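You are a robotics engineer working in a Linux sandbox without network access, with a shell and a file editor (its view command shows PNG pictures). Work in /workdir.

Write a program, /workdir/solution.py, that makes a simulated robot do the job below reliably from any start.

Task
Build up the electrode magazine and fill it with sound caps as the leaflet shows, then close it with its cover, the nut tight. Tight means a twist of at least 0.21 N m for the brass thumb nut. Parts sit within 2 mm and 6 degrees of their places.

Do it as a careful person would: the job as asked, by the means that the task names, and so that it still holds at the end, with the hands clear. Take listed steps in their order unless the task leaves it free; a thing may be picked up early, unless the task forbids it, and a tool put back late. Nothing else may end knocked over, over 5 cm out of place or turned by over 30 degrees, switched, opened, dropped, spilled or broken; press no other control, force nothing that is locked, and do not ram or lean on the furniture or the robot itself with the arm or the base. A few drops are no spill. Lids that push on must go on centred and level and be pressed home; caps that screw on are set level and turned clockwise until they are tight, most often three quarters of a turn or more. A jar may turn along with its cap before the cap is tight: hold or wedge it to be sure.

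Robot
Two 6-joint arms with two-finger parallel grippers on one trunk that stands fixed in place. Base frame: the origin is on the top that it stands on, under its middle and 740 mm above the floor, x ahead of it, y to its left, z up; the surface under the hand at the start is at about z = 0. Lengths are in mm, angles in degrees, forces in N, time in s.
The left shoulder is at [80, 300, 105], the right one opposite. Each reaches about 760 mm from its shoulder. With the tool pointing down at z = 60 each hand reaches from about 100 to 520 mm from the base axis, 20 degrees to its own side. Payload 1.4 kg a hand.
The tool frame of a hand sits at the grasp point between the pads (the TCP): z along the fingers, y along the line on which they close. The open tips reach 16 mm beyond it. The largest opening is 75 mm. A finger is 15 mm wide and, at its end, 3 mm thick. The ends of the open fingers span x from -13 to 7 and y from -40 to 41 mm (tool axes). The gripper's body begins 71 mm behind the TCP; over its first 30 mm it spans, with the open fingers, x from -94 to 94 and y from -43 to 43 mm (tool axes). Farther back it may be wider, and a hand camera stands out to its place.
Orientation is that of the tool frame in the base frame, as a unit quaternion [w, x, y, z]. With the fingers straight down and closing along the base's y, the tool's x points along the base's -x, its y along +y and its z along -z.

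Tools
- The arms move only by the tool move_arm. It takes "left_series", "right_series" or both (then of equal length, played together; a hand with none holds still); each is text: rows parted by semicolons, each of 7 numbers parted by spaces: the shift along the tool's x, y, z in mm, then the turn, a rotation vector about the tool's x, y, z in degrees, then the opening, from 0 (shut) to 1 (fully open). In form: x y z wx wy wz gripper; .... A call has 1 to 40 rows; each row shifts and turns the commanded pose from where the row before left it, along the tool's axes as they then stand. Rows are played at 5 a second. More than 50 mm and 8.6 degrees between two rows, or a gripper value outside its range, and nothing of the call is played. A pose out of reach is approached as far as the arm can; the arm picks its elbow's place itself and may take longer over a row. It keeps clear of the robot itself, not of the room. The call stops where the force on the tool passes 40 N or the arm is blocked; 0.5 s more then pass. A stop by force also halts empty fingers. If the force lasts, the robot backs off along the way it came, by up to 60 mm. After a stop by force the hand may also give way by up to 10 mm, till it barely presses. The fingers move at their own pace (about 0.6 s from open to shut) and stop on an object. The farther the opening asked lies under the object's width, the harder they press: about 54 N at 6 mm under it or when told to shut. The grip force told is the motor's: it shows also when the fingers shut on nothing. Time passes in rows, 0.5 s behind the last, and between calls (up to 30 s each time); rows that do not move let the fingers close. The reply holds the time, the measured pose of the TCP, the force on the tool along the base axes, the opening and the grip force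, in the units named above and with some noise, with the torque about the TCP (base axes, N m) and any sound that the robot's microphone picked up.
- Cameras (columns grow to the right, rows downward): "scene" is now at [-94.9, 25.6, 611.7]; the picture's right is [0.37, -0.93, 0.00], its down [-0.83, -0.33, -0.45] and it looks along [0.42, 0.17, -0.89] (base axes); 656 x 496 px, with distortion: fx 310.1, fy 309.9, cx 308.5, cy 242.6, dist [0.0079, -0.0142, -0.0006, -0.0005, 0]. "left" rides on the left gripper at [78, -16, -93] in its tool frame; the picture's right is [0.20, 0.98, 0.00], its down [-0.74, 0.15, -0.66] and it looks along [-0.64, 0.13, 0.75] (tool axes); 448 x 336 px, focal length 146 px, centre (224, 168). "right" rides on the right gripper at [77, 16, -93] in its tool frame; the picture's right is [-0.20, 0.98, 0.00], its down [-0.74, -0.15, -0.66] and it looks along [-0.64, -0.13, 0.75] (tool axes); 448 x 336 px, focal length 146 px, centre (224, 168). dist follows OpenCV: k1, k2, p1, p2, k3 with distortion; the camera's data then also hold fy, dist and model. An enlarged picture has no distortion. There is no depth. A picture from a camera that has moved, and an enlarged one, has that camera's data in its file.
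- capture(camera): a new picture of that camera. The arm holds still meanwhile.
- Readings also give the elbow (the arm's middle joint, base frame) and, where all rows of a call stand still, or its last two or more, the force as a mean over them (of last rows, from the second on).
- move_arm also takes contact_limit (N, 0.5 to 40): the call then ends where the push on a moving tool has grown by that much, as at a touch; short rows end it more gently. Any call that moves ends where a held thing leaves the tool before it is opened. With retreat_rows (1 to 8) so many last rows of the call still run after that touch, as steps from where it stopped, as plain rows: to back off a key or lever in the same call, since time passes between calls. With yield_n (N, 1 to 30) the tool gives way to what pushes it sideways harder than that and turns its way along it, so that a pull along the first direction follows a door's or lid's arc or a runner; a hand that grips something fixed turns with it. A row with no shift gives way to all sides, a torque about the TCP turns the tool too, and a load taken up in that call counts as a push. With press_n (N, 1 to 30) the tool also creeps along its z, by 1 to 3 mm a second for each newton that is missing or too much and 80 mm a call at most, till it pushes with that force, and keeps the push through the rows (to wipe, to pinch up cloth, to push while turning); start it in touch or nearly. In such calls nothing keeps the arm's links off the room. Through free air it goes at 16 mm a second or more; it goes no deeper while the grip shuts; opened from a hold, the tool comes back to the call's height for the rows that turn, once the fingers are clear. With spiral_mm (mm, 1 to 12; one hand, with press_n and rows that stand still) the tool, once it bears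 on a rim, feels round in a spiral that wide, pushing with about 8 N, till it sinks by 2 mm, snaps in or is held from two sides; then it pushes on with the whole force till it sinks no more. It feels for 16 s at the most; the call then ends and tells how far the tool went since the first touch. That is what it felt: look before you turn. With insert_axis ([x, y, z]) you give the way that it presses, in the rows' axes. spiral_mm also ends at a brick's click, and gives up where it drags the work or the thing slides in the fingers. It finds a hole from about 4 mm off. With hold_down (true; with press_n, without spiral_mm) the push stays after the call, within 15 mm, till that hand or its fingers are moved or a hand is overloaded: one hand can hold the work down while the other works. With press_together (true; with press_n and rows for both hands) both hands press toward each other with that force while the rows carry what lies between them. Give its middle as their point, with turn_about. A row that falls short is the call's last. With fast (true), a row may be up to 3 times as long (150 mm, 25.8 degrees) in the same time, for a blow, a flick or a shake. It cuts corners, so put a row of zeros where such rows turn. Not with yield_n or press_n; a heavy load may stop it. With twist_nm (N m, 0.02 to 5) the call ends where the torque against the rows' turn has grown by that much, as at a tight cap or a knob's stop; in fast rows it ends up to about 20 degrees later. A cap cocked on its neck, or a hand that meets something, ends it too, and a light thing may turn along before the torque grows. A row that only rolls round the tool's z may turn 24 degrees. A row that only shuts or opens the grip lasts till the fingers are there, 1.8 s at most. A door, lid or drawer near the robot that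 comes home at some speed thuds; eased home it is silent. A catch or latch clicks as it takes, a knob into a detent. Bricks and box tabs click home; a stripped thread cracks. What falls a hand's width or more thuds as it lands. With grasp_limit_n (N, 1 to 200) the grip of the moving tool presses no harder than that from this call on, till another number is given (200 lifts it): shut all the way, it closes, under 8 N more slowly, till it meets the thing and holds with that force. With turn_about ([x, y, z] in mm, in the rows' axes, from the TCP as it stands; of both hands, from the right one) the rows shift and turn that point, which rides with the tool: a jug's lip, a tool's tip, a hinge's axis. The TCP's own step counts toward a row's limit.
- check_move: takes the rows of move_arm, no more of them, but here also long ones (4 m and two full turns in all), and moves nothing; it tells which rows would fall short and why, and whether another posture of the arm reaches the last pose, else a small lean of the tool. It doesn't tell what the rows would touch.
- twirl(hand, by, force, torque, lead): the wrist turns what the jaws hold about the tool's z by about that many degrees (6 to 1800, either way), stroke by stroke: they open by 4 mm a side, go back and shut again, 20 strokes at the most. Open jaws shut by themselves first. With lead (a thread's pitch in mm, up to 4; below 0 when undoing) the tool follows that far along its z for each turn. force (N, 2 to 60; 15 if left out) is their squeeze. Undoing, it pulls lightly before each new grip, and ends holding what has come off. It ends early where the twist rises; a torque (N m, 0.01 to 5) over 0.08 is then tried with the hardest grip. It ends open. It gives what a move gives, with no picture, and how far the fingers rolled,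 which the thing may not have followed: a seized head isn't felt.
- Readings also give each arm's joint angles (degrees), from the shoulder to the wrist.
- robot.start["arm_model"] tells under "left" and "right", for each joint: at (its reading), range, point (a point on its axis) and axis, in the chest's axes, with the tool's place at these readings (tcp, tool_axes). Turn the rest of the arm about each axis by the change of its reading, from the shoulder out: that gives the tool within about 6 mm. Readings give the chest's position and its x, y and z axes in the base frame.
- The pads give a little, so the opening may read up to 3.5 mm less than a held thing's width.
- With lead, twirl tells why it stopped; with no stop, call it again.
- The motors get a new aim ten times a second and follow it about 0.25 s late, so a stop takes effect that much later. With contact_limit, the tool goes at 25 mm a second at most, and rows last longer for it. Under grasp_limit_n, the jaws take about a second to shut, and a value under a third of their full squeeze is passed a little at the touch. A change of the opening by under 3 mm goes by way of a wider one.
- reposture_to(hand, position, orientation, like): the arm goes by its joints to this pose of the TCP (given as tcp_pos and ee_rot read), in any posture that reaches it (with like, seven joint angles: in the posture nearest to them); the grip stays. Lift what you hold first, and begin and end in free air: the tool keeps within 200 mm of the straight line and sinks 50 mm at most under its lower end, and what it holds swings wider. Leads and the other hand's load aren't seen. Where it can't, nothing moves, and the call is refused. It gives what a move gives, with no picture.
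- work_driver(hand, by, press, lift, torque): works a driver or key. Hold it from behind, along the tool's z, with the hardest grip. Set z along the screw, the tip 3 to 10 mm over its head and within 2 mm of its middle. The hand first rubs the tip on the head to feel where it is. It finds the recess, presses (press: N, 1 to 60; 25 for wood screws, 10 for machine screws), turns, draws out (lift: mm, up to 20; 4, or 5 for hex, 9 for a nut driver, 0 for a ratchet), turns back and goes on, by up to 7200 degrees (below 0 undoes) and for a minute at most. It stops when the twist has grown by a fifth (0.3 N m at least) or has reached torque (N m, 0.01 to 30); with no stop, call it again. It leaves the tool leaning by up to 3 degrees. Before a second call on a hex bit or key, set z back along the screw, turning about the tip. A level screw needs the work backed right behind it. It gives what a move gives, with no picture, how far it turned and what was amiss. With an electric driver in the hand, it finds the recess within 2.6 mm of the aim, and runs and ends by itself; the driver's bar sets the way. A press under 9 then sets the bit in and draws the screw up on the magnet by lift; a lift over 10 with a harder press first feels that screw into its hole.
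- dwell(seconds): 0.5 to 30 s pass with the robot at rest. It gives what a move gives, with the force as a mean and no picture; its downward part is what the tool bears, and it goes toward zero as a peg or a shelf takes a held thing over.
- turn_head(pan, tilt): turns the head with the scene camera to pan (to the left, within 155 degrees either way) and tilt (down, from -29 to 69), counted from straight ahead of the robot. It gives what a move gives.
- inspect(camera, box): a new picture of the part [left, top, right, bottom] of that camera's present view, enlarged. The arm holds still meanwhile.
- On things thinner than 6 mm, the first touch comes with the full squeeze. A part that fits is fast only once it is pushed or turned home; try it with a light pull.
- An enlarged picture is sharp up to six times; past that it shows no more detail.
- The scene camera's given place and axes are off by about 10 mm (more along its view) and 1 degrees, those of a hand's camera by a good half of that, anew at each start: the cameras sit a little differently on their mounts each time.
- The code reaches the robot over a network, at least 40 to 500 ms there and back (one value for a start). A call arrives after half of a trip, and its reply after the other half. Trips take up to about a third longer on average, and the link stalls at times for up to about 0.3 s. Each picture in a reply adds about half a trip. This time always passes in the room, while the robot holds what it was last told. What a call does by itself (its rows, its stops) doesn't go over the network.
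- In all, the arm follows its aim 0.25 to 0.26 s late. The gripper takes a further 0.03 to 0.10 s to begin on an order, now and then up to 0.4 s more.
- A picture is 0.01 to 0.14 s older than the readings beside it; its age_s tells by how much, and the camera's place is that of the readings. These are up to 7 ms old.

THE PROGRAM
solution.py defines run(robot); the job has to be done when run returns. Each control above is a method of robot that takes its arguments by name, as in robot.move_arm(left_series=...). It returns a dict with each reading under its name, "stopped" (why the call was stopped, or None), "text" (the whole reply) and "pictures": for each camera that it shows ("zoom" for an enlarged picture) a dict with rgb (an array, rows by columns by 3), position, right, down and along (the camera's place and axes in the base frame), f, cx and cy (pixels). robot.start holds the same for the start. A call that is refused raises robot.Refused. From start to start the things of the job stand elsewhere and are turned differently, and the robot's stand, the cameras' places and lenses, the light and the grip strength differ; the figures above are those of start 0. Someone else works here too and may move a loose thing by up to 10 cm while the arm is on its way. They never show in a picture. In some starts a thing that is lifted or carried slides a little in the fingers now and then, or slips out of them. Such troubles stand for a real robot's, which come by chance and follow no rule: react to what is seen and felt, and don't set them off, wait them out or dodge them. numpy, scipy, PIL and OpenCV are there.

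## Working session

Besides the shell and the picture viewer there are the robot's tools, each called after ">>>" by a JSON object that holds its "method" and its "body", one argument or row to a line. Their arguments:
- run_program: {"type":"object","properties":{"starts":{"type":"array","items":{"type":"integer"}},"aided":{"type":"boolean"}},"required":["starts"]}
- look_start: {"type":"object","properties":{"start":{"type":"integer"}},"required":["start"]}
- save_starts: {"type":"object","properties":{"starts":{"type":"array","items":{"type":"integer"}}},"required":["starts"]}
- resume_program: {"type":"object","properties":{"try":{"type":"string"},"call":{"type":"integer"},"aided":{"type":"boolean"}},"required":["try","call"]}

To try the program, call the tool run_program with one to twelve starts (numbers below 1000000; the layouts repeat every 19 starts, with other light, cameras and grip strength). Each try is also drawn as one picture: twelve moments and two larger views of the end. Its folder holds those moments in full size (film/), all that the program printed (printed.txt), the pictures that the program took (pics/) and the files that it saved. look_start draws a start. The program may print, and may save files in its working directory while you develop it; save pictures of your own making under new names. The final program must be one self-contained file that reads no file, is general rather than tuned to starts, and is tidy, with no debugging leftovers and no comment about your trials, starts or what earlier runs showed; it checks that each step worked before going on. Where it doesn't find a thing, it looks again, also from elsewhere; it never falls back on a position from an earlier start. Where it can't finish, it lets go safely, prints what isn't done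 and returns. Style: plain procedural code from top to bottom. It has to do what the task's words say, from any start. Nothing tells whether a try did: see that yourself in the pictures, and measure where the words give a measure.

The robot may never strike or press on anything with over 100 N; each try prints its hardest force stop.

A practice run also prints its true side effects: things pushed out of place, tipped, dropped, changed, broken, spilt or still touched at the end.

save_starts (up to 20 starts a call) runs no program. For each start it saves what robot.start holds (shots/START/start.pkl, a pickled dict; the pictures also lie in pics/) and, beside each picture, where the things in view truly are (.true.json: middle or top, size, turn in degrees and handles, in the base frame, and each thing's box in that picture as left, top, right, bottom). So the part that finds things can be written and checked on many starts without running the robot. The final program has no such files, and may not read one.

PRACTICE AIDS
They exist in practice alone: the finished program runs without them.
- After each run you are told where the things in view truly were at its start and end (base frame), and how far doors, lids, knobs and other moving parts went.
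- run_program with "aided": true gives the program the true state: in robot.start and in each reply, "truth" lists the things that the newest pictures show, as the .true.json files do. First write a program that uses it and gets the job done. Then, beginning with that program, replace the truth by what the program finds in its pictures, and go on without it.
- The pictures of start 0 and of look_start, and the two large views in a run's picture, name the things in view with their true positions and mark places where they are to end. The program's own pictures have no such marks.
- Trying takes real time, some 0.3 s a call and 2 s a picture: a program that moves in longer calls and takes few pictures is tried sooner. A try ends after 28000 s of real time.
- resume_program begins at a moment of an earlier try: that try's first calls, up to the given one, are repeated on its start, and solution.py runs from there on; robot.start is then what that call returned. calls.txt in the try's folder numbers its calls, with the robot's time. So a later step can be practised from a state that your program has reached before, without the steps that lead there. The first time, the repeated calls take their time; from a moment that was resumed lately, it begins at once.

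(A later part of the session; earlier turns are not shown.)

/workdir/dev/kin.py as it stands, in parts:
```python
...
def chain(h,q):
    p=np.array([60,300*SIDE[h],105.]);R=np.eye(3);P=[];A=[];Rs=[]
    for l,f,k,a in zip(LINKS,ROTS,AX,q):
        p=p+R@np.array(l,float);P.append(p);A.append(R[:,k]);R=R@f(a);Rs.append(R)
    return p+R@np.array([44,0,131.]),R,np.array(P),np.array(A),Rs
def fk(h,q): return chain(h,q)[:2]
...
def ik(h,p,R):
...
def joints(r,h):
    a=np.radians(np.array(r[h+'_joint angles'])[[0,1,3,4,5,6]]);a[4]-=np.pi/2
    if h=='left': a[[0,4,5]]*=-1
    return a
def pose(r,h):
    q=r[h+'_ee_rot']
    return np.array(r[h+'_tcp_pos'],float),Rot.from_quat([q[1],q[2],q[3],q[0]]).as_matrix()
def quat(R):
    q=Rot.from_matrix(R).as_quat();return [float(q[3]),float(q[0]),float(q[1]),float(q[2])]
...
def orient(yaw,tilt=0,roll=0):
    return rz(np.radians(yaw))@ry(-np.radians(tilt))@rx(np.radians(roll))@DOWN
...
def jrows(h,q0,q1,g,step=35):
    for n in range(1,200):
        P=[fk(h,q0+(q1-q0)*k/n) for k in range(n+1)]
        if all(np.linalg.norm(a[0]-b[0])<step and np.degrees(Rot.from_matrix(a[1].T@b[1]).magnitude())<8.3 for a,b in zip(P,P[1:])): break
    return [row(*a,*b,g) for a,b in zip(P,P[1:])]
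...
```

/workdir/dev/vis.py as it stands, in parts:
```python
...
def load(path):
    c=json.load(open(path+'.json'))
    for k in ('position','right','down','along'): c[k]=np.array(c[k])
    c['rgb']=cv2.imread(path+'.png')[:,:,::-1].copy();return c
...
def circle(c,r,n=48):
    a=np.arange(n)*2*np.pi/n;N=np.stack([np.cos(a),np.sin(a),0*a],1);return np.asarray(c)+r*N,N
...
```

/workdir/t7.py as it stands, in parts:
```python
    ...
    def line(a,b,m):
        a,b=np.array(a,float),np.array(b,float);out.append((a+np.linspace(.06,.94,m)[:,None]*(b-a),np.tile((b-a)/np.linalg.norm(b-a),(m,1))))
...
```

View /workdir/pics/a.png

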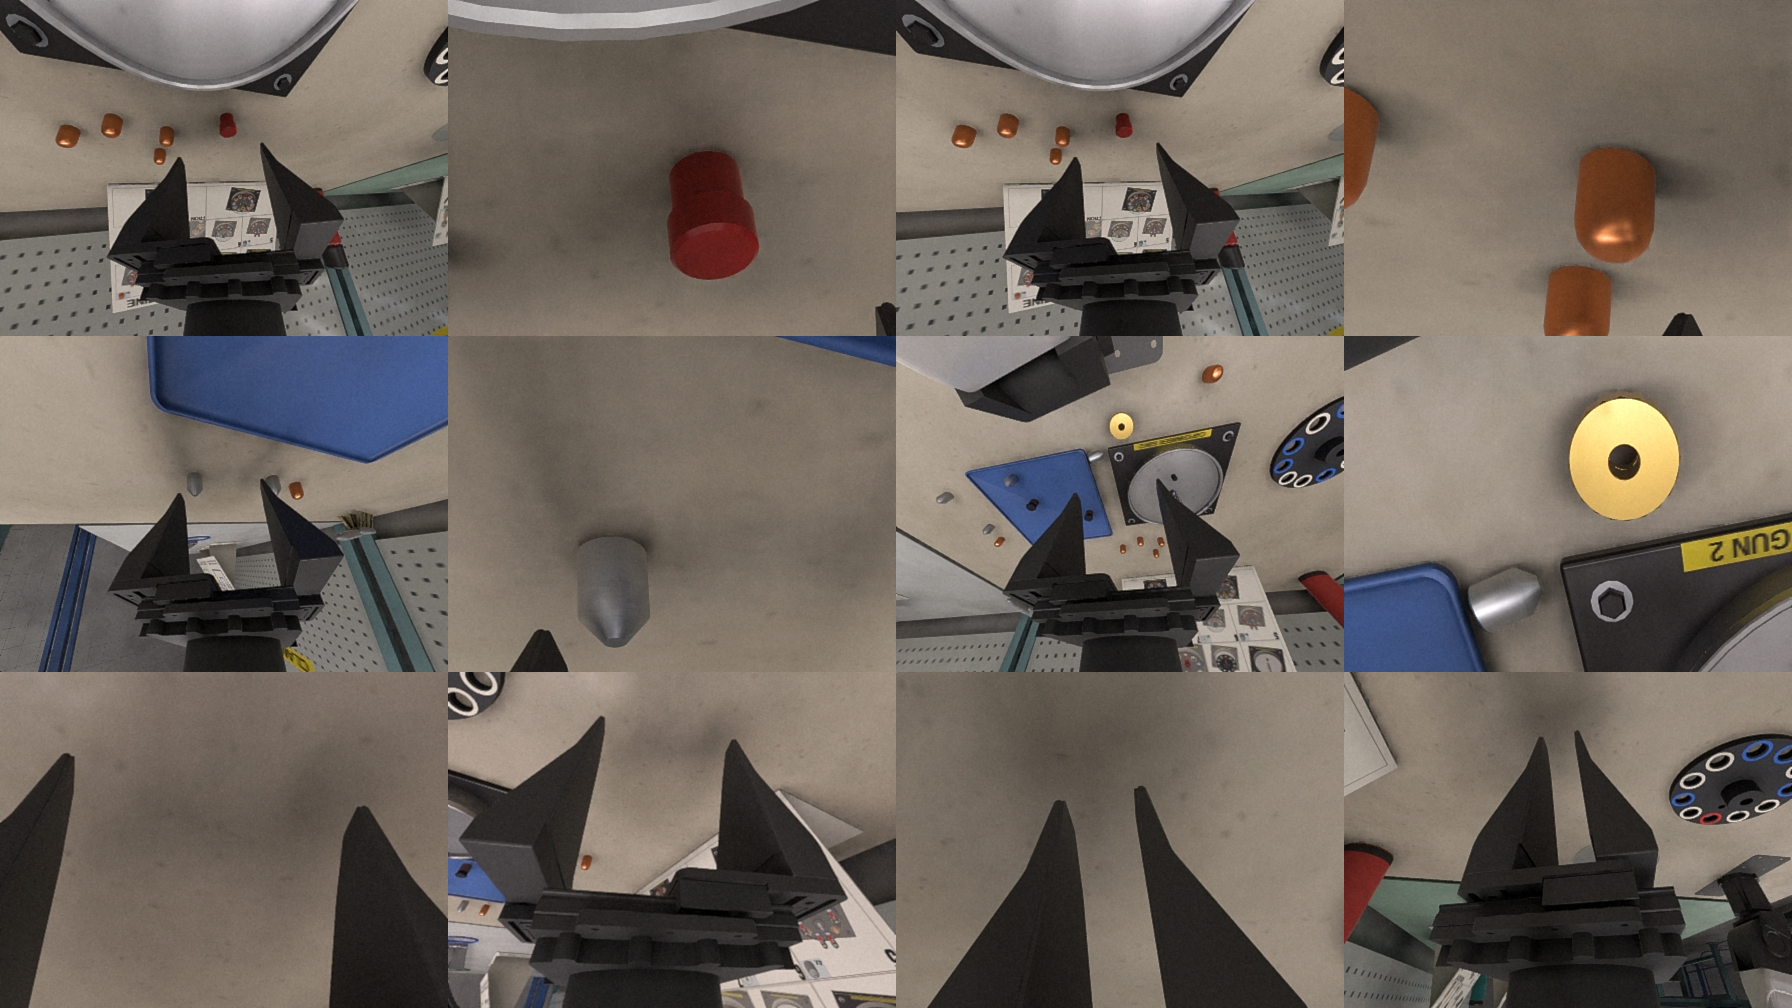

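```bash
cd /workdir; cat dev/exp1.py; python3 t9.py | tail -12; python3 - <<'E'
exec(open('dev/kin.py').read())
L=pickle.load(open('runs/006_start1/log.pkl','rb'))
for l in L[:12]:
    h=l['h'];print(np.degrees(l['q']-l['prev']).round(0),np.degrees(l['q']-joints(l['r'],h)),np.degrees(l['q']-joints(l['r2'],h)),l['r2']['time_s']-l['r']['time_s'])
print(L[0]['r']['text'])
E
```

```text
def run(robot):
    log=[];rng=np.random.default_rng(1)
    T=[t for t in robot.start['truth'] if 'carrier' in t['name']][0];C=np.array(T['centre']);C[2]=8
    state={}
    def go(h,q,g=1):
        rr=jrows(h,state[h],q,g)
        for k in range(0,len(rr),40): r=robot.move_arm(**{h+'_series':';'.join(rr[k:k+40])})
        state[h]=q
        return r
    for h in ('right','left'):
        p=np.array([330,330*SIDE[h],140.]);R=orient(0)
        t0=time.time()
        r=robot.reposture_to(hand=h,position=list(p),orientation=quat(R));state[h]=ik(h,p,R)
        print('repost',r['time_s'],np.degrees(joints(r,h)-state[h]),time.time()-t0)
    for h in ('right','left'):
        home=state[h].copy();n=0
        cands=[]
        while len(cands)<(26 if h=='right' else 14):
            yaw=rng.uniform(-130,130);tilt=rng.uniform(-30,35);roll=rng.uniform(-25,25)
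            R=orient(yaw,tilt,roll)
            p=C+np.array([rng.uniform(-130,130),rng.uniform(-130,130),rng.uniform(90,200)])
            q=ik(h,p,R)
            if not ok(h,q,3): continue
            cp=p+R@np.array([77,-16*SIDE[h],-93]);al=R@np.array([-.64,.13*SIDE[h],.75]);dn=R@np.array([-.74,.15*SIDE[h],-.66]);ri=np.cross(dn,al)
            c=dict(position=cp,along=al,down=dn,right=ri,f=146.3,cx=224,cy=168)
            uv=project(c,C+72*np.array([[np.cos(a),np.sin(a),0] for a in np.arange(0,6.28,.3)]))
            if (C-cp)@al<50 or uv.min()<5 or uv[:,0].max()>443 or uv[:,1].max()>150: continue
            if np.linalg.norm((p-R@np.array([44,0,100]))[:2])<190 or np.hypot(*cp[:2])<130: continue
            cands.append(q)
        cur=home
        while cands:
            q=cands.pop(int(np.argmin([np.abs(c-cur).sum() for c in cands])));prev=cur;cur=q
            r=go(h,q);r2=robot.move_arm(**{h+'_series':'0 0 0 0 0 0 1;0 0 0 0 0 0 1'})
            full=robot.capture(camera=h)['pictures'][h]
            uv=project(full,C+95*np.array([[np.cos(a),np.sin(a),0] for a in np.arange(0,6.28,.3)]))
            box=[max(0,uv[:,0].min()-8),max(0,uv[:,1].min()-8),min(448,uv[:,0].max()+8),min(336,uv[:,1].max()+8)]
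            z=robot.inspect(camera=h,box=[int(b) for b in box])['pictures']['zoom']
            log.append(dict(h=h,q=q,prev=prev,r={k:v for k,v in r.items() if k!='truth'},r2={k:v for k,v in r2.items() if k!='truth'},full=full,zoom=z))
            pm,Rm=pose(r2,h);pf,Rf=fk(h,joints(r2,h))
            print(h,np.degrees(q).round(0),'e',np.degrees(q-joints(r,h)),np.degrees(q-joints(r2,h)),np.sign(q-prev),'fk',pf-pm,r['stopped'])
        go(h,home)
    h='right'
    robot.turn_head(pan=-15,tilt=50)
    for yaw,tilt,g in ((0,0,1),(90,0,1),(90,0,.3),(0,45,.3)):
        q=ik(h,np.array([330,-80,230.]),orient(yaw,tilt));r=go(h,q,g)
        s=robot.capture(camera='scene')['pictures']['scene']
        p,R=pose(r,h);u,v=project(s,p+R@np.array([0,0,-60]))
        robot.inspect(camera='scene',box=[int(u-85),int(v-65),int(u+85),int(v+65)])
        robot.inspect(camera=h,box=[160,115,290,212])
    pickle.dump(log,open('log.pkl','wb'))
os cost 535 rms [1.04 0.82 0.6  0.12 0.17 0.08] [2.03 0.89 0.8  0.64 0.46 0.34] 
    off [-1.73  0.67 -0.05  3.18  0.46 -0.89] mount [ 3.49  3.88 -4.01 -0.32 -0.22 -0.2 ] H [-10.02  -4.57  -1.42] c [-0.  0.  0. -0. -0.  0.] s [-0.19 -0.07  0.   -0.07 -0.11 -0.08] B [0. 0. 0. 0. 0. 0.] L [0. 0. 0.]
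osT cost 279 rms [0.63 0.66 0.61 0.13 0.17 0.07] [1.25 0.71 0.52 0.64 0.44 0.34] 
    off [ 0.38  0.22 -1.05  4.62  0.47 -0.86] mount [ 3.06  3.71 -7.37 -0.34 -0.24 -0.19] H [-0.47 -0.04  0.63] c [ 0.  0. -0.  0.  0.  0.] s [-0.16 -0.06 -0.03 -0.08 -0.11 -0.08] B [15.98 -1.17 -9.92  0.    0.    0.  ] L [0. 0. 0.]
osTc cost 210 rms [0.51 0.59 0.54 0.11 0.14 0.08] [1.15 0.43 0.44 0.57 0.27 0.34] 
    off [ 0.4  -0.52 -1.55  4.45  0.49 -0.73] mount [ 2.93  3.81 -5.97 -0.29 -0.23 -0.19] H [-0.22  0.47  0.52] c [-0.    0.06  0.14  0.27  0.13 -0.  ] s [-0.16 -0.1  -0.04 -0.08 -0.13 -0.09] B [16.44 -0.64 -8.9   0.    0.    0.  ] L [0. 0. 0.]
osTcR cost 117 rms [0.45 0.5  0.22 0.08 0.07 0.05] [1.18 0.27 0.61 0.4  0.23 0.31] 
    off [ 0.31  0.04 -0.74  4.17  0.12 -0.68] mount [ 2.8   3.5  -5.23 -0.35 -0.27 -0.18] H [-0.18  1.04  0.44] c [ 0.    0.05  0.07  0.31  0.67 -0.  ] s [-0.14 -0.09 -0.02 -0.07 -0.14 -0.09] B [18.46 -0.69 -7.34  0.22 -0.74  0.03] L [0. 0. 0.]
osTcL cost 199 rms [0.51 0.55 0.51 0.12 0.13 0.08] [1.23 0.42 0.47 0.58 0.28 0.34] 
    off [ 0.45 -0.45 -1.58  4.26  0.5  -0.73] mount [ 2.8   3.9  -7.18 -0.29 -0.23 -0.2 ] H [-0.46  0.99  0.58] c [ 0.    0.05  0.17  0.35  0.08 -0.  ] s [-0.15 -0.08 -0.04 -0.07 -0.13 -0.09] B [17.48  0.23 -6.88 -0.    0.   -0.  ] L [-0.52 -1.74  2.25]
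osTcRL cost 115 rms [0.45 0.49 0.22 0.08 0.07 0.05] [1.22 0.28 0.64 0.4  0.23 0.31] 
    off [ 0.31  0.02 -0.68  4.07  0.13 -0.68] mount [ 2.78  3.53 -5.63 -0.35 -0.26 -0.18] H [-0.21  1.16  0.44] c [ 0.    0.05  0.07  0.35  0.62 -0.  ] s [-0.14 -0.09 -0.02 -0.07 -0.14 -0.09] B [18.6  -0.49 -6.46  0.2  -0.72  0.03] L [-0.36 -0.37  0.64]
[68. -0. -6. -8. -4. -3.] [ 0.09 -0.93 -1.61 -1.36 -0.9  -0.9 ] [-0.11 -0.93 -1.41 -1.36 -0.9  -0.8 ] 1.3000000000000007
[  4. -10.   4.  -3.   7.  -1.] [ 0.35 -0.35  0.95 -1.86  1.87 -0.78] [ 0.35 -0.35  0.85 -1.66  1.47 -0.58] 1.1999999999999993
[-3. -4.  2.  4. -1. 21.] [-0.5  -1.02  1.    1.47  0.52  2.17] [-0.5  -1.02  0.9   1.37  0.52  0.87] 1.3000000000000007
[  3.  26. -26.   1. -14.  -0.] [ 0.36  1.14 -2.21  2.07 -1.5   0.62] [ 0.36  1.14 -2.21  2.07 -1.2   0.62] 1.1999999999999993
[-27.  -7.   8.   8. -12.  -4.] [ 0.12 -1.75  0.96  1.47 -1.98 -0.76] [ 0.22 -1.75  0.96  1.17 -1.28 -0.56] 1.3000000000000007
[  3.  -0.   5. -11.  -3. -56.] [ 0.45 -1.59  0.92 -1.69 -1.29 -2.16] [ 0.45 -1.59  0.72 -1.39 -1.19 -0.76] 1.3000000000000007
[16. -1. -2. 11.  3. -1.] [ 0.43 -1.61  0.13  1.57  1.58 -0.54] [ 0.23 -1.61  0.13  1.07  1.28 -0.54] 1.1999999999999993
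[  6.  21. -15.   2.   5.  16.] [ 0.21  1.14 -1.68  1.69  1.74  1.68] [ 0.11  1.14 -0.98  1.09  1.14  0.58] 1.3000000000000043
[ -3.  -5.  -9.  -3.  24. -23.] [-0.22 -1.96 -0.14 -1.69  2.11 -1.77] [-0.22 -1.96 -0.04 -1.69  1.41 -0.77] 1.2999999999999972
[ -5.  -5.  12.  -5.  -9. -11.] [-0.13 -2.11  0.88 -1.83 -1.96 -1.76] [-0.13 -2.01  0.68 -1.03 -1.06 -0.66] 1.1999999999999957
[-12. -28.  27. -10. -17.  24.] [-0.26 -1.26  1.27 -2.11 -1.99  1.75] [-0.26 -1.16  1.07 -1.41 -1.19  0.95] 1.2000000000000028
[ 12.   6.  14. -23.  13.  -4.] [ 0.39  0.74  1.03 -3.08  2.03 -0.91] [ 0.39  0.74  0.83 -1.48  1.33 -0.51] 1.2000000000000028
time_s: 5.6
left_tcp_pos: [336.1, 327.1, 140.3]
left_ee_rot: [0.007, -0.006, 1.0, -0.006]
left_contact_force: [3.8, -1.1, 2.4]
left_torque: [-0.07, -0.08, 0.08]
left_opening: 75.0
left_gripper_force: 0.1
left_joint angles: [-5.3, 10.1, 0.0, 89.9, 79.2, 89.2, -4.7]
left_elbow: [126.1, 306.0, 365.0]
right_tcp_pos: [206.1, -17.1, 149.6]
right_ee_rot: [0.067, -0.57, 0.816, 0.065]
right_contact_force: [0.1, 0.1, -3.8]
right_torque: [-0.21, -0.12, -0.11]
right_opening: 75.0
right_gripper_force: 0.0
right_joint angles: [62.1, 10.4, 0.0, 86.7, 72.6, 86.9, -7.5]
right_elbow: [92.2, -239.9, 364.9]
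right joints allow a turn about the tool's z of: [130.0, -110.0]
chest position: [-0.1, 0.0, 104.9]
chest axes: [[1.0, 0.0, 0.0], [0.0, 1.0, 0.0], [0.0, 0.0, 1.0]]
head pan, tilt: [-7.7, 54.8]
```

```bash
cd /workdir; cat > dev/exp4.py <<'E'
def run(robot):
    log=[];state={}
    def strip(r): return {k:v for k,v in r.items() if k not in('pictures','truth','text')}
    def go(h,q,g=1,hold=0,tag=''):
        rr=jrows(h,state[h],q,g)+['0 0 0 0 0 0 %f'%g]*hold
        r=robot.move_arm(**{h+'_series':';'.join(rr)});state[h]=q
        log.append(dict(h=h,q=q.copy(),r=strip(r),tag=tag));return r
    h='right'
    p=np.array([330,-300,140.]);R=orient(0)
    robot.reposture_to(hand=h,position=list(p),orientation=quat(R));state[h]=ik(h,p,R)
    for p,R in (([340,-280,110],orient(10,10)),([620,-200,120],orient(10,45))):
        q=ik(h,np.array(p,float),R);go(h,q,hold=4,tag='arrive')
        for sgn,n in ((1,8),(-1,14),(1,14)):
            for k in range(n):
                q=q+sgn*np.radians([.12,.3,.3,.3,.3,.2]);go(h,q,hold=1,tag='step')
            for s in (.5,1,3):
                r=robot.dwell(seconds=s);log.append(dict(h=h,q=q.copy(),r=strip(r),tag='dwell'))
        for sgn in (-1,1,-1,1):
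            q=q+sgn*np.radians([1.2,3.2,3.2,3.2,3.2,2.]);go(h,q,hold=0,tag='jump')
            for s in (.5,.5,2):
                r=robot.dwell(seconds=s);log.append(dict(h=h,q=q.copy(),r=strip(r),tag='dwell'))
    pickle.dump(log,open('log.pkl','wb'))
E
cat dev/kin.py dev/exp4.py > solution.py
```

```text
(no output)
```

>>> {"method": "run_program", "body": {
  "starts": [1],
  "aided": true
}}

```text
start 1: the program ran to its end; ended at 195 s after 125 calls; force stops 0; side effects: none; picture: runs/009_start1/film.png
truly, at the start (base frame, mm): black cap carrier middle [241.0, 49.0, 13.0], turned -177.0 degrees; red end stop middle [394.0, -143.0, 11.0], turned -99.0 degrees; domed copper cap middle [117.0, -147.0, 11.0], turned 77.0 degrees; domed copper cap middle [474.0, -221.0, 11.0], turned -20.0 degrees; pointed silver cap middle [207.0, -603.0, 12.0], turned 123.0 degrees; domed copper cap middle [344.0, -595.0, 11.0], turned -139.0 degrees; pointed silver cap middle [299.0, -588.0, 12.0], turned -36.0 degrees; domed copper cap middle [436.0, -306.0, 11.0], turned -40.0 degrees; domed copper cap middle [425.0, -208.0, 11.0], turned 25.0 degrees; pointed silver cap middle [184.0, -303.0, 8.0], turned -168.0 degrees; domed copper cap middle [413.0, -258.0, 11.0], turned 64.0 degrees; clear magazine cover middle [317.0, 264.0, 8.0], turned 127.0 degrees; brass thumb nut middle [150.0, -258.0, 9.0], turned -6.0 degrees; burnt welding cap middle [299.0, -353.0, 14.0], turned -90.0 degrees; blue cap tray middle [275.0, -425.0, 5.0], turned -90.0 degrees; burnt welding cap middle [251.0, -449.0, 14.0], turned -90.0 degrees
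truly, at the end (base frame, mm): black cap carrier middle [241.0, 49.0, 13.0], turned -177.0 degrees; red end stop middle [394.0, -143.0, 11.0], turned -99.0 degrees; domed copper cap middle [117.0, -147.0, 11.0], turned 77.0 degrees; domed copper cap middle [474.0, -221.0, 11.0], turned -20.0 degrees; pointed silver cap middle [207.0, -603.0, 12.0], turned 123.0 degrees; domed copper cap middle [344.0, -595.0, 11.0], turned -139.0 degrees; pointed silver cap middle [196.0, -455.0, 16.0], turned 17.0 degrees; pointed silver cap middle [299.0, -588.0, 12.0], turned -36.0 degrees; domed copper cap middle [436.0, -306.0, 11.0], turned -40.0 degrees; domed copper cap middle [425.0, -208.0, 11.0], turned 25.0 degrees; pointed silver cap middle [184.0, -303.0, 8.0], turned -168.0 degrees; domed copper cap middle [413.0, -258.0, 11.0], turned 64.0 degrees; clear magazine cover middle [317.0, 264.0, 8.0], turned 127.0 degrees; brass thumb nut middle [150.0, -258.0, 9.0], turned -6.0 degrees; leaflet middle [713.0, -131.0, 133.0], turned -89.0 degrees; vacuum flask middle [740.0, 310.0, 127.0], turned -90.0 degrees
```

```bash
cd /workdir; cat > t10.py <<'E'
exec(open('dev/kin.py').read())
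import matplotlib; matplotlib.use('Agg'); import matplotlib.pyplot as plt
L=pickle.load(open('runs/009_start1/log.pkl','rb'))
def best(r,h):
    q=joints(r,h);p,R=pose(r,h);P,Rq,O,A,_=chain(h,q)
    J=np.vstack([np.cross(A,P-O).T/.04,A.T/np.radians(.035),np.eye(6)/np.radians(.03)])
    e=np.r_[(p-P)/.04,Rot.from_matrix(R@Rq.T).as_rotvec()/np.radians(.035),np.zeros(6)]
    return q+np.linalg.lstsq(J,e,rcond=None)[0]
t=np.array([l['r']['time_s'] for l in L]);C=np.degrees([l['q'] for l in L]);Q=np.degrees([best(l['r'],l['h']) for l in L])
f,a=plt.subplots(6,2,figsize=(18,13));n=len(L)//2
for k in range(2):
  s=slice(k*n,k*n+n)
  for j in range(6):
    a[j,k].plot(t[s],C[s,j]-C[k*n,j],'k.-',lw=.5,ms=2);a[j,k].plot(t[s],Q[s,j]-C[k*n,j],'b.-');a[j,k].plot(t[s],C[s,j]-Q[s,j],'r.-');a[j,k].grid()
plt.tight_layout();plt.savefig('pics/a.png',dpi=90)
E
python3 t10.py
```

```text
Traceback (most recent call last):
  File "/workdir/t10.py", line 2, in <module>
    import matplotlib; matplotlib.use('Agg'); import matplotlib.pyplot as plt
    ^^^^^^^^^^^^^^^^^
ModuleNotFoundError: No module named 'matplotlib'
```

View /workdir/pics/a.png

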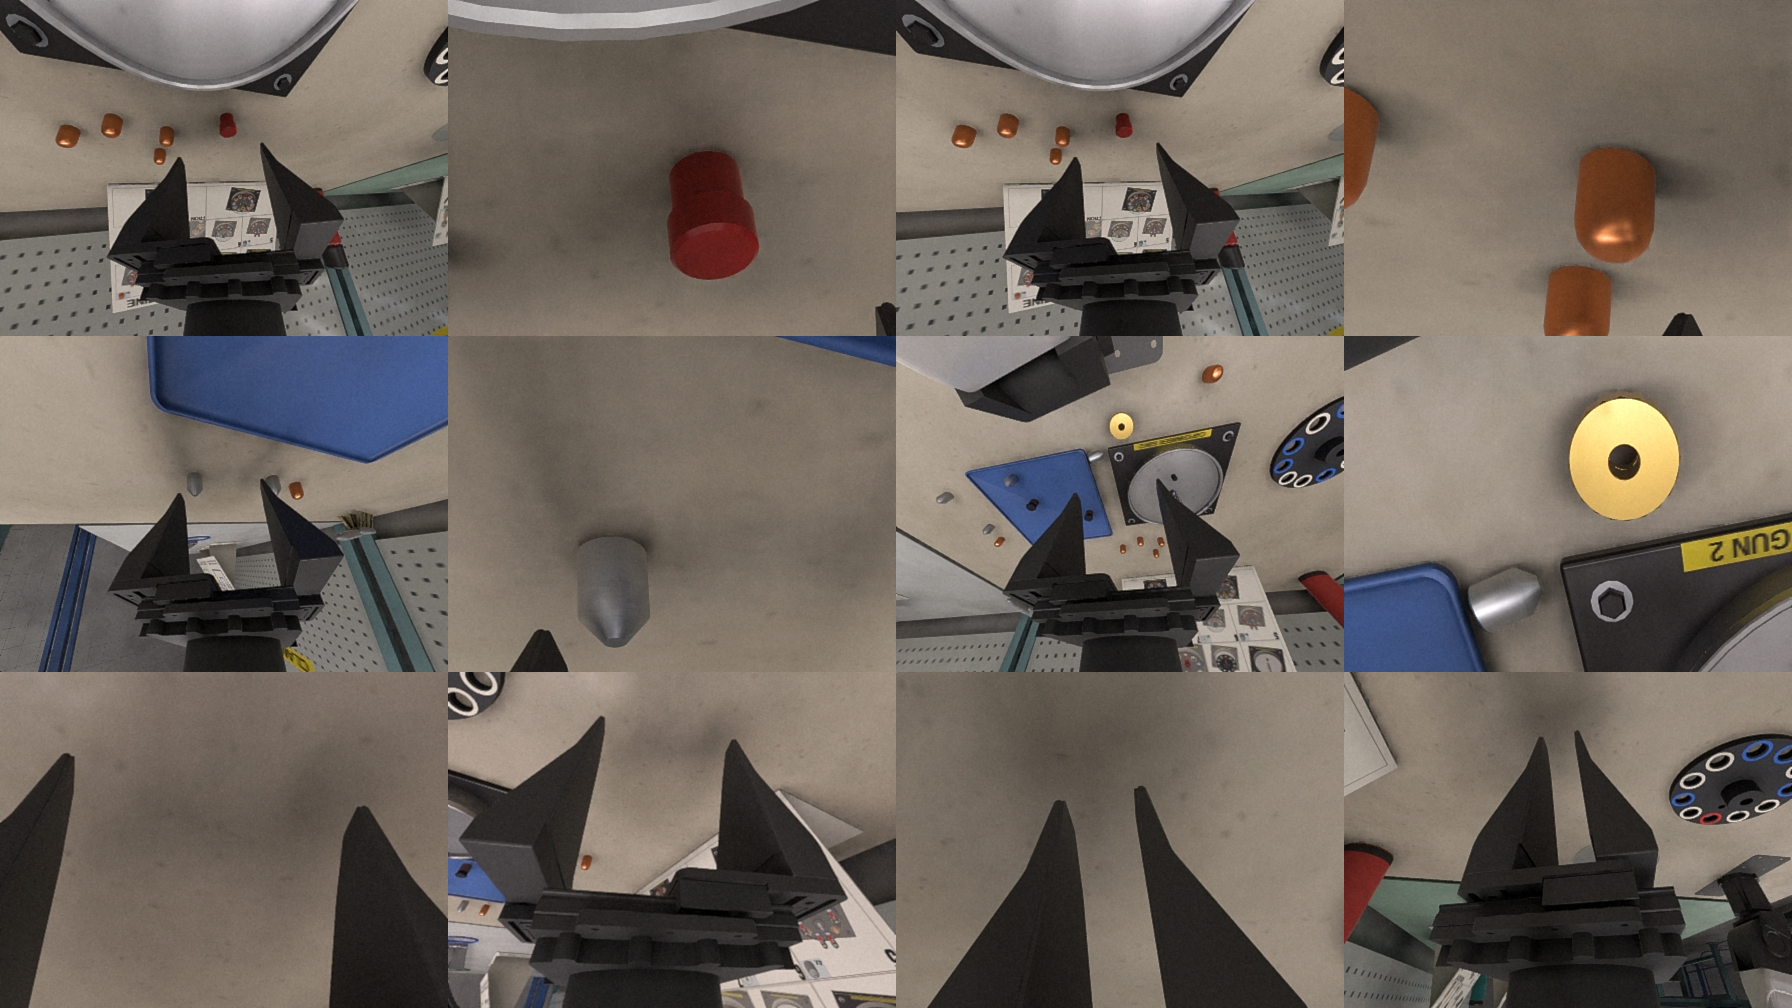

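```bash
cd /workdir; cat > plot.py <<'E'
import cv2,numpy as np
def panel(series,w=800,h=190,title=''):
    im=np.full((h,w,3),255,np.uint8)
    X=np.concatenate([s[0] for s in series]);Y=np.concatenate([s[1] for s in series]);x0,x1,y0,y1=X.min(),X.max(),Y.min(),Y.max()
    fx=lambda x:int(40+(x-x0)/(x1-x0+1e-9)*(w-50));fy=lambda y:int(h-10-(y-y0)/(y1-y0+1e-9)*(h-20))
    st=10**np.floor(np.log10((y1-y0)/3+1e-9));st*=1 if (y1-y0)/st<9 else 2 if (y1-y0)/st<18 else 5
    for y in np.arange(np.ceil(y0/st),y1/st)*st:
        cv2.line(im,(40,fy(y)),(w,fy(y)),(220,220,220));cv2.putText(im,'%g'%round(y,3),(0,fy(y)+4),0,.4,(0,0,0))
    for (x,y),c in zip(series,[(0,0,0),(255,0,0),(0,0,255),(0,160,0),(200,0,200),(0,160,200)]):
        P=np.array([[fx(a),fy(b)] for a,b in zip(x,y)]);cv2.polylines(im,[P],False,c,1,cv2.LINE_AA)
        for p in P: cv2.circle(im,tuple(map(int,p)),2,c,-1)
    cv2.putText(im,title,(50,14),0,.5,(0,0,0));return im
E
python3 - <<'E'
s=open('/workdir/t10.py').read()
s=s.replace("import matplotlib; matplotlib.use('Agg'); import matplotlib.pyplot as plt","from plot import *").split("f,a=plt")[0]
s+='''n=len(L)//2
cv2.imwrite('pics/a.png',np.hstack([np.vstack([panel([(t[s],C[s,j]-C[s,j][0]),(t[s],Q[s,j]-C[s,j][0]),(t[s],C[s,j]-Q[s,j])],title='J%d'%(j+1)) for j in range(6)]) for s in (slice(0,n),slice(n,2*n))]))
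'''
open('/workdir/t10.py','w').write(s)
E
python3 t10.py
```

```text
(no output)
```

View /workdir/pics/a.png

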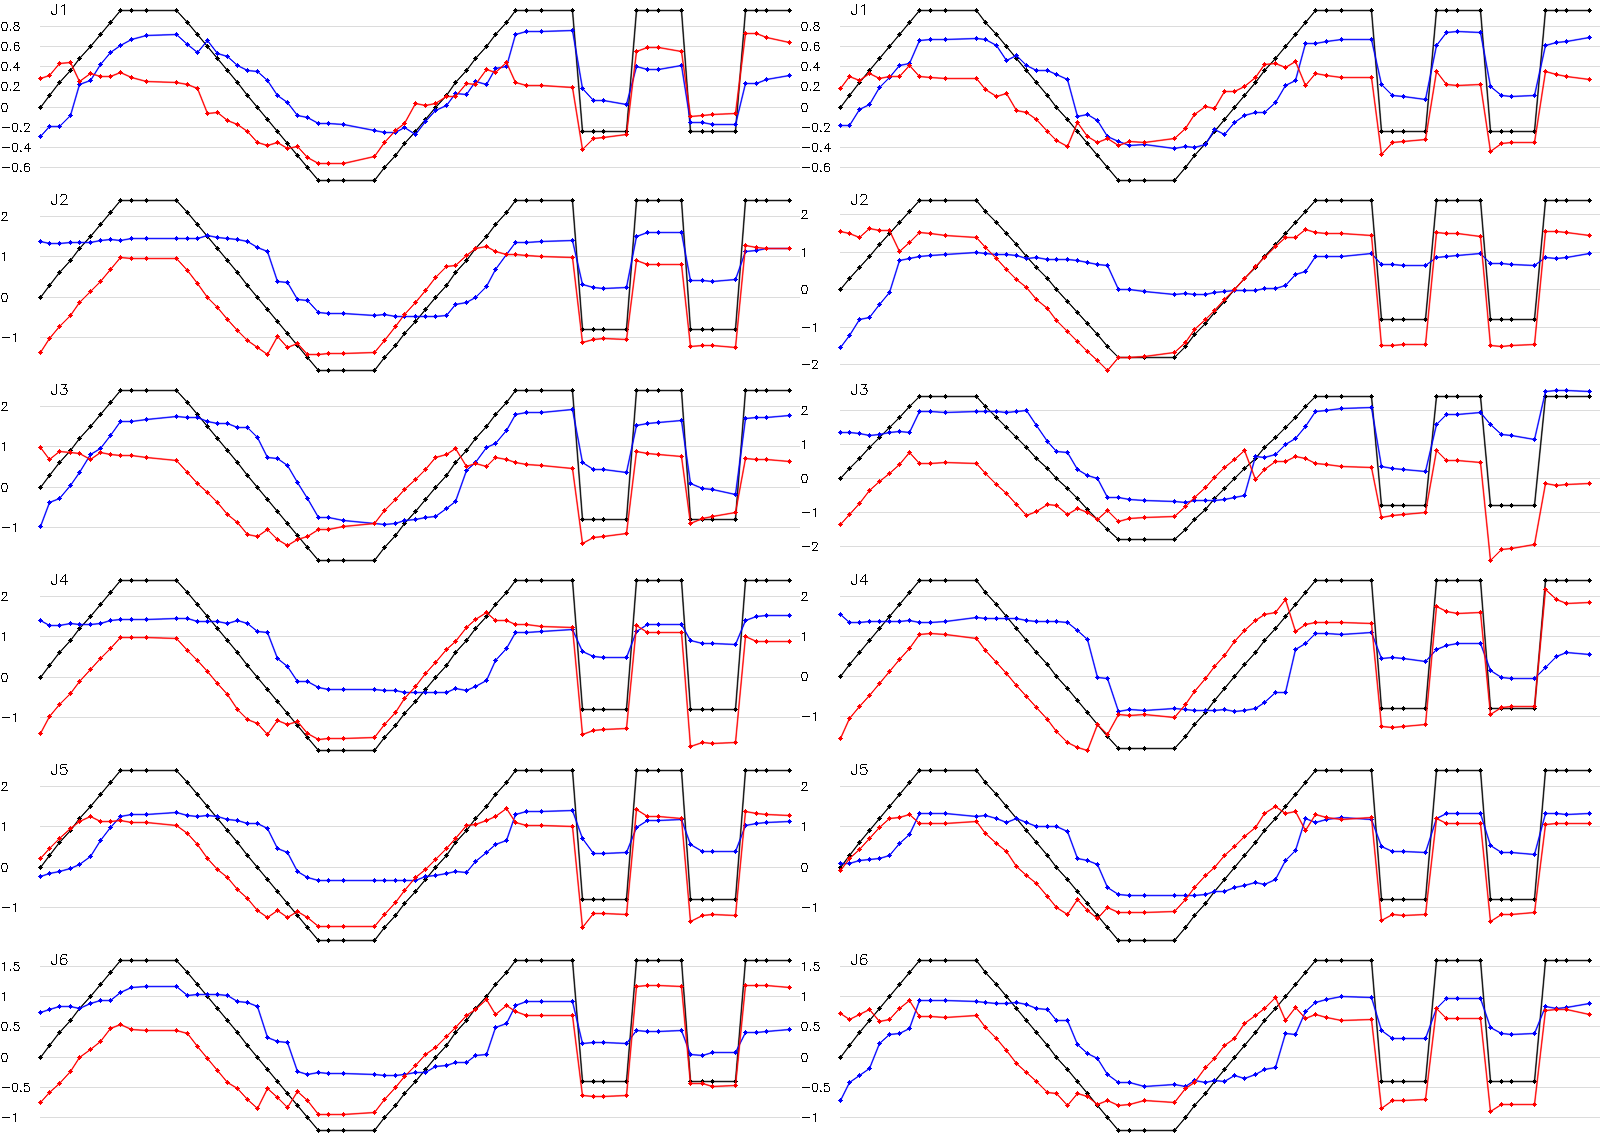

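```bash
cd /workdir; python3 - <<'E'
s=open('t10.py').read().split("n=len(L)//2")[0];exec(s)
T=[]
for l,q in zip(L,np.radians(Q)):
    P,Rq,O,A,_=chain('right',q);r=l['r']
    T.append(np.cross(A,P-O)@np.array(r['right_contact_force'])/1000+A@np.array(r['right_torque']))
T=np.array(T);E=C-Q
for j in range(6): k=np.polyfit(E[:,j],T[:,j],1);print(j,k*[57.3,1],np.std(T[:,j]-np.polyval(k,E[:,j]))/abs(k[0]))
kp=-np.array([80,80,80,10,10,10])/57.3
n=len(L)//2
cv2.imwrite('pics/a.png',np.hstack([np.vstack([panel([(t[s],T[s,j]/kp[j]-E[s,j]),(t[s],T[s,j]/kp[j]),(t[s],E[s,j])],title='J%d'%(j+1)) for j in range(6)]) for s in (slice(0,n),slice(n,2*n))]))
E
```

```text
0 [-44.89  -0.01] 0.3332905012192622
1 [-34.97   0.13] 0.9666651229819871
2 [-50.34  -0.06] 0.8528939331627475
3 [-7.73  0.07] 4.995091079457382
4 [3.17 0.  ] 1.7363876334471902
5 [-8.09  0.  ] 0.30690324238357497
```

View /workdir/pics/a.png

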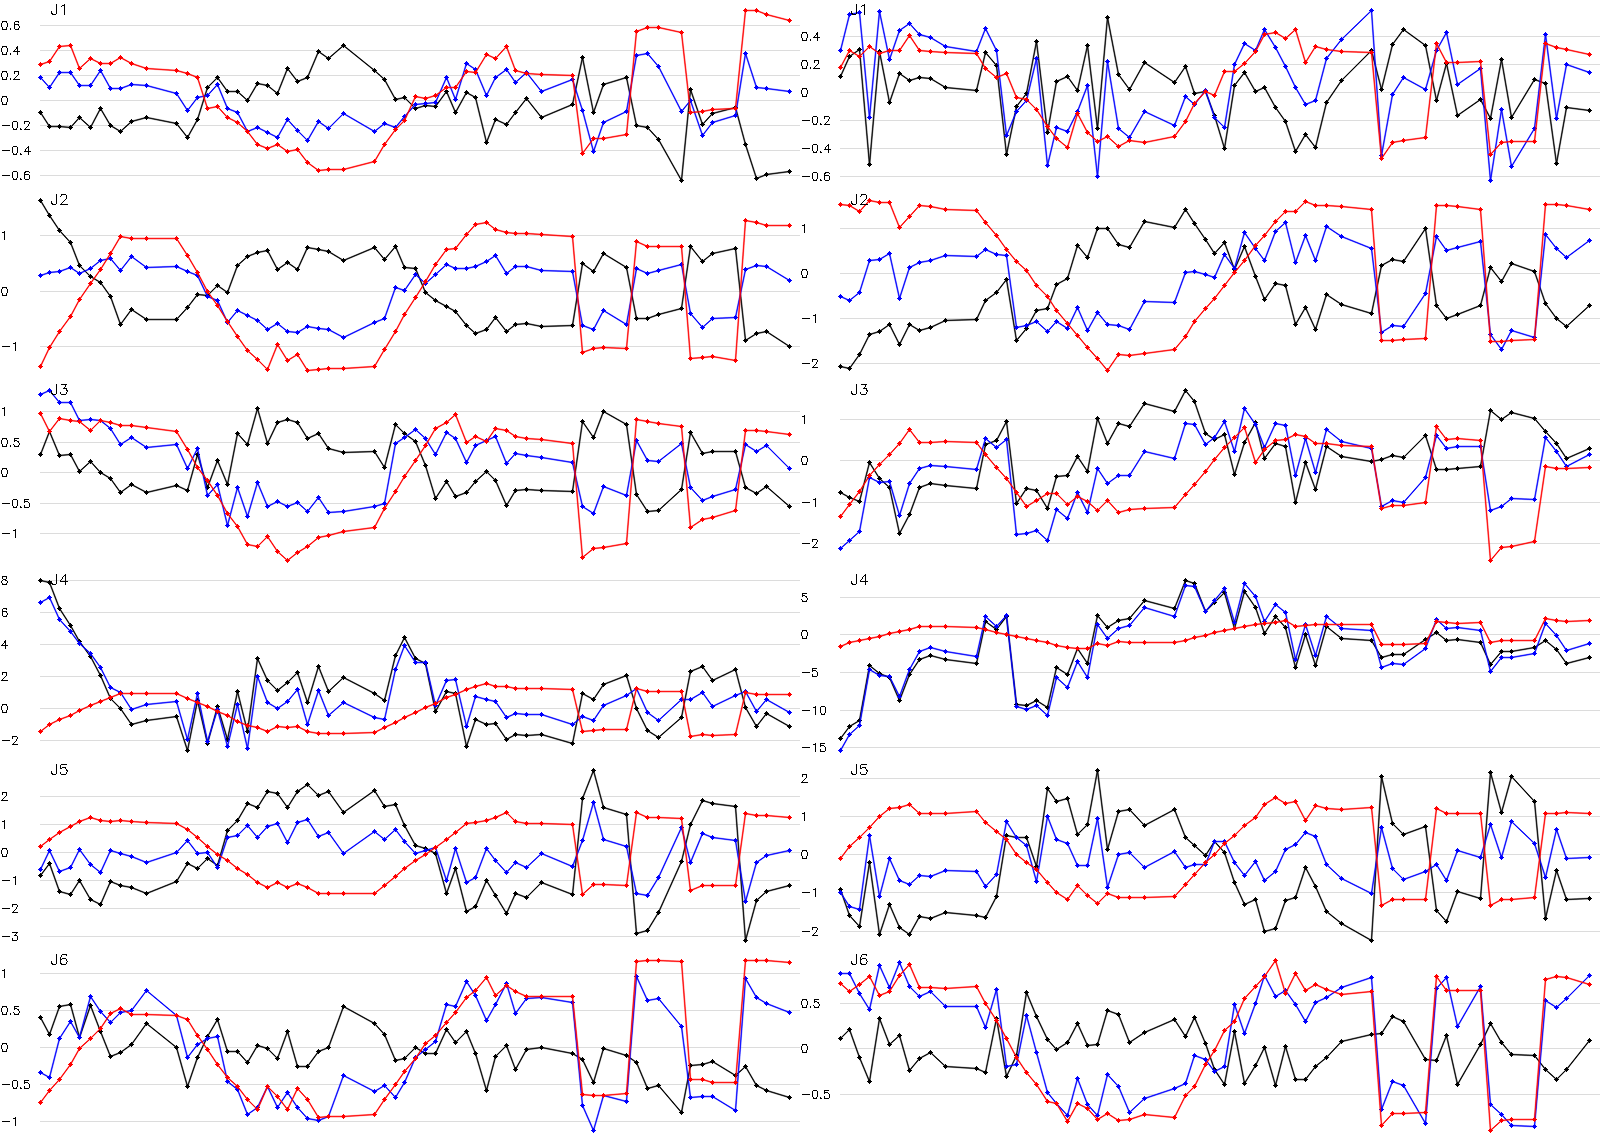

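```bash
cd /workdir; cat > dev/exp5.py <<'E'
def run(robot):
    log=[];state={};h='right'
    def strip(r): return {k:v for k,v in r.items() if k not in('pictures','truth')}
    def go(q,g=1,hold=0,tag='',step=35):
        rr=jrows(h,state[h],q,g,step)+['0 0 0 0 0 0 %f'%g]*hold
        r=robot.move_arm(**{h+'_series':';'.join(rr)});state[h]=q
        log.append(dict(h=h,q=q.copy(),r=strip(r),tag=tag));return r
    def rep(q,tag,like=True):
        p,R=fk(h,q);d=np.degrees(q).tolist()
        kw=dict(like=[d[0],d[1],0,d[2],d[3],d[4]+90,d[5]]) if like else {}
        try: r=robot.reposture_to(hand=h,position=list(p),orientation=quat(R),**kw)
        except robot.Refused as e: print('refused',tag,e);return
        state[h]=q;log.append(dict(h=h,q=q.copy(),r=strip(r),tag=tag));return r
    q0=ik(h,np.array([380,-280,110.]),orient(10,15));rep(q0,'init');d=np.radians([3,4,-4,4,4,4])
    mode=int(robot.start['head pan, tilt'][0]*10)
    if mode==-77:
        for k in range(10): go(q0+d*(k%2==0),hold=3,tag='A')
        for k in range(10): go(q0+d*(k%2==0),hold=3,tag='E',step=6)
        for k in range(24): go(q0+np.radians([.08*k+.5,0,0,0,0,0]),hold=1,tag='D')
    else:
        for k in range(10): rep(q0+d*(k%2==0),'B')
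        for k in range(6): rep(q0+d*(k%2==0),'C',False)
        for k in range(20): rep(q0+np.radians([.08*k+.5,0,0,0,0,0]),'F')
        for z in (80,60,45,35): rep(ik(h,np.array([330,-330,z+0.]),orient(10,15)),'low')
    pickle.dump(log,open('log.pkl','wb'))
E
cat dev/kin.py dev/exp5.py > solution.py
```

```text
(no output)
```

>>> {"method": "run_program", "body": {
  "starts": [1,11],
  "aided": true
}}

```text
start 1: the program ran to its end; ended at 67 s after 45 calls; force stops 0; side effects: none; picture: runs/010_start1/film.png
truly, at the start (base frame, mm): black cap carrier middle [241.0, 49.0, 13.0], turned -177.0 degrees; red end stop middle [394.0, -143.0, 11.0], turned -99.0 degrees; domed copper cap middle [117.0, -147.0, 11.0], turned 77.0 degrees; domed copper cap middle [474.0, -221.0, 11.0], turned -20.0 degrees; pointed silver cap middle [207.0, -603.0, 12.0], turned 123.0 degrees; domed copper cap middle [344.0, -595.0, 11.0], turned -139.0 degrees; pointed silver cap middle [299.0, -588.0, 12.0], turned -36.0 degrees; domed copper cap middle [436.0, -306.0, 11.0], turned -40.0 degrees; domed copper cap middle [425.0, -208.0, 11.0], turned 25.0 degrees; pointed silver cap middle [184.0, -303.0, 8.0], turned -168.0 degrees; domed copper cap middle [413.0, -258.0, 11.0], turned 64.0 degrees; clear magazine cover middle [317.0, 264.0, 8.0], turned 127.0 degrees; brass thumb nut middle [150.0, -258.0, 9.0], turned -6.0 degrees; burnt welding cap middle [299.0, -353.0, 14.0], turned -90.0 degrees; blue cap tray middle [275.0, -425.0, 5.0], turned -90.0 degrees; burnt welding cap middle [251.0, -449.0, 14.0], turned -90.0 degrees
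truly, at the end (base frame, mm): black cap carrier middle [241.0, 49.0, 13.0], turned -177.0 degrees; red end stop middle [394.0, -143.0, 11.0], turned -99.0 degrees; domed copper cap middle [117.0, -147.0, 11.0], turned 77.0 degrees; domed copper cap middle [474.0, -221.0, 11.0], turned -20.0 degrees; pointed silver cap middle [207.0, -603.0, 12.0], turned 123.0 degrees; domed copper cap middle [436.0, -306.0, 11.0], turned -40.0 degrees; domed copper cap middle [425.0, -208.0, 11.0], turned 25.0 degrees; pointed silver cap middle [184.0, -303.0, 8.0], turned -168.0 degrees; domed copper cap middle [413.0, -258.0, 11.0], turned 64.0 degrees; clear magazine cover middle [317.0, 264.0, 8.0], turned 127.0 degrees; brass thumb nut middle [150.0, -258.0, 9.0], turned -6.0 degrees; burnt welding cap middle [299.0, -353.0, 14.0], turned -90.0 degrees; blue cap tray middle [275.0, -425.0, 5.0], turned -90.0 degrees; vacuum flask middle [740.0, 310.0, 127.0], turned -90.0 degrees; leaflet middle [713.0, -131.0, 133.0], turned -89.0 degrees; flask cup middle [740.0, 310.0, 232.0], turned -90.0 degrees

start 11: the program ran to its end; ended at 49 s after 41 calls; force stops 0; side effects: none; picture: runs/010_start11/film.png
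truly, at the start (base frame, mm): black cap carrier middle [414.0, 357.0, 13.0], turned 42.0 degrees; red end stop middle [455.0, -54.0, 11.0], turned 72.0 degrees; domed copper cap middle [280.0, 210.0, 11.0], turned -178.0 degrees; domed copper cap middle [445.0, 8.0, 11.0], turned -115.0 degrees; pointed silver cap middle [127.0, 170.0, 12.0], turned -100.0 degrees; domed copper cap middle [414.0, -68.0, 11.0], turned 62.0 degrees; pointed silver cap middle [250.0, 111.0, 12.0], turned 143.0 degrees; pointed silver cap middle [187.0, 69.0, 16.0], turned -139.0 degrees; domed copper cap middle [104.0, 50.0, 11.0], turned -135.0 degrees; domed copper cap middle [259.0, 261.0, 11.0], turned 93.0 degrees; pointed silver cap middle [380.0, -103.0, 12.0], turned 58.0 degrees; domed copper cap middle [519.0, 9.0, 11.0], turned -144.0 degrees; clear magazine cover middle [629.0, 413.0, 8.0], turned -129.0 degrees; brass thumb nut middle [596.0, 90.0, 9.0], turned 176.0 degrees; hand brush middle [297.0, -524.0, 39.0], turned -57.0 degrees; leaflet middle [652.0, -80.0, 133.0], turned -128.0 degrees
truly, at the end (base frame, mm): black cap carrier middle [414.0, 357.0, 13.0], turned 42.0 degrees; red end stop middle [455.0, -54.0, 11.0], turned 72.0 degrees; domed copper cap middle [280.0, 210.0, 11.0], turned -178.0 degrees; domed copper cap middle [445.0, 8.0, 11.0], turned -115.0 degrees; pointed silver cap middle [127.0, 170.0, 12.0], turned -100.0 degrees; domed copper cap middle [414.0, -68.0, 11.0], turned 62.0 degrees; pointed silver cap middle [250.0, 111.0, 12.0], turned 143.0 degrees; pointed silver cap middle [187.0, 69.0, 16.0], turned -139.0 degrees; domed copper cap middle [104.0, 50.0, 11.0], turned -135.0 degrees; domed copper cap middle [259.0, 261.0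, 11.0], turned 93.0 degrees; pointed silver cap middle [380.0, -103.0, 12.0], turned 58.0 degrees; domed copper cap middle [519.0, 9.0, 11.0], turned -144.0 degrees; clear magazine cover middle [629.0, 413.0, 8.0], turned -129.0 degrees; brass thumb nut middle [596.0, 90.0, 9.0], turned 176.0 degrees; blue cap tray middle [212.0, -35.0, 5.0], turned -135.0 degrees; burnt welding cap middle [280.0, -2.0, 14.0], turned -135.0 degrees
```

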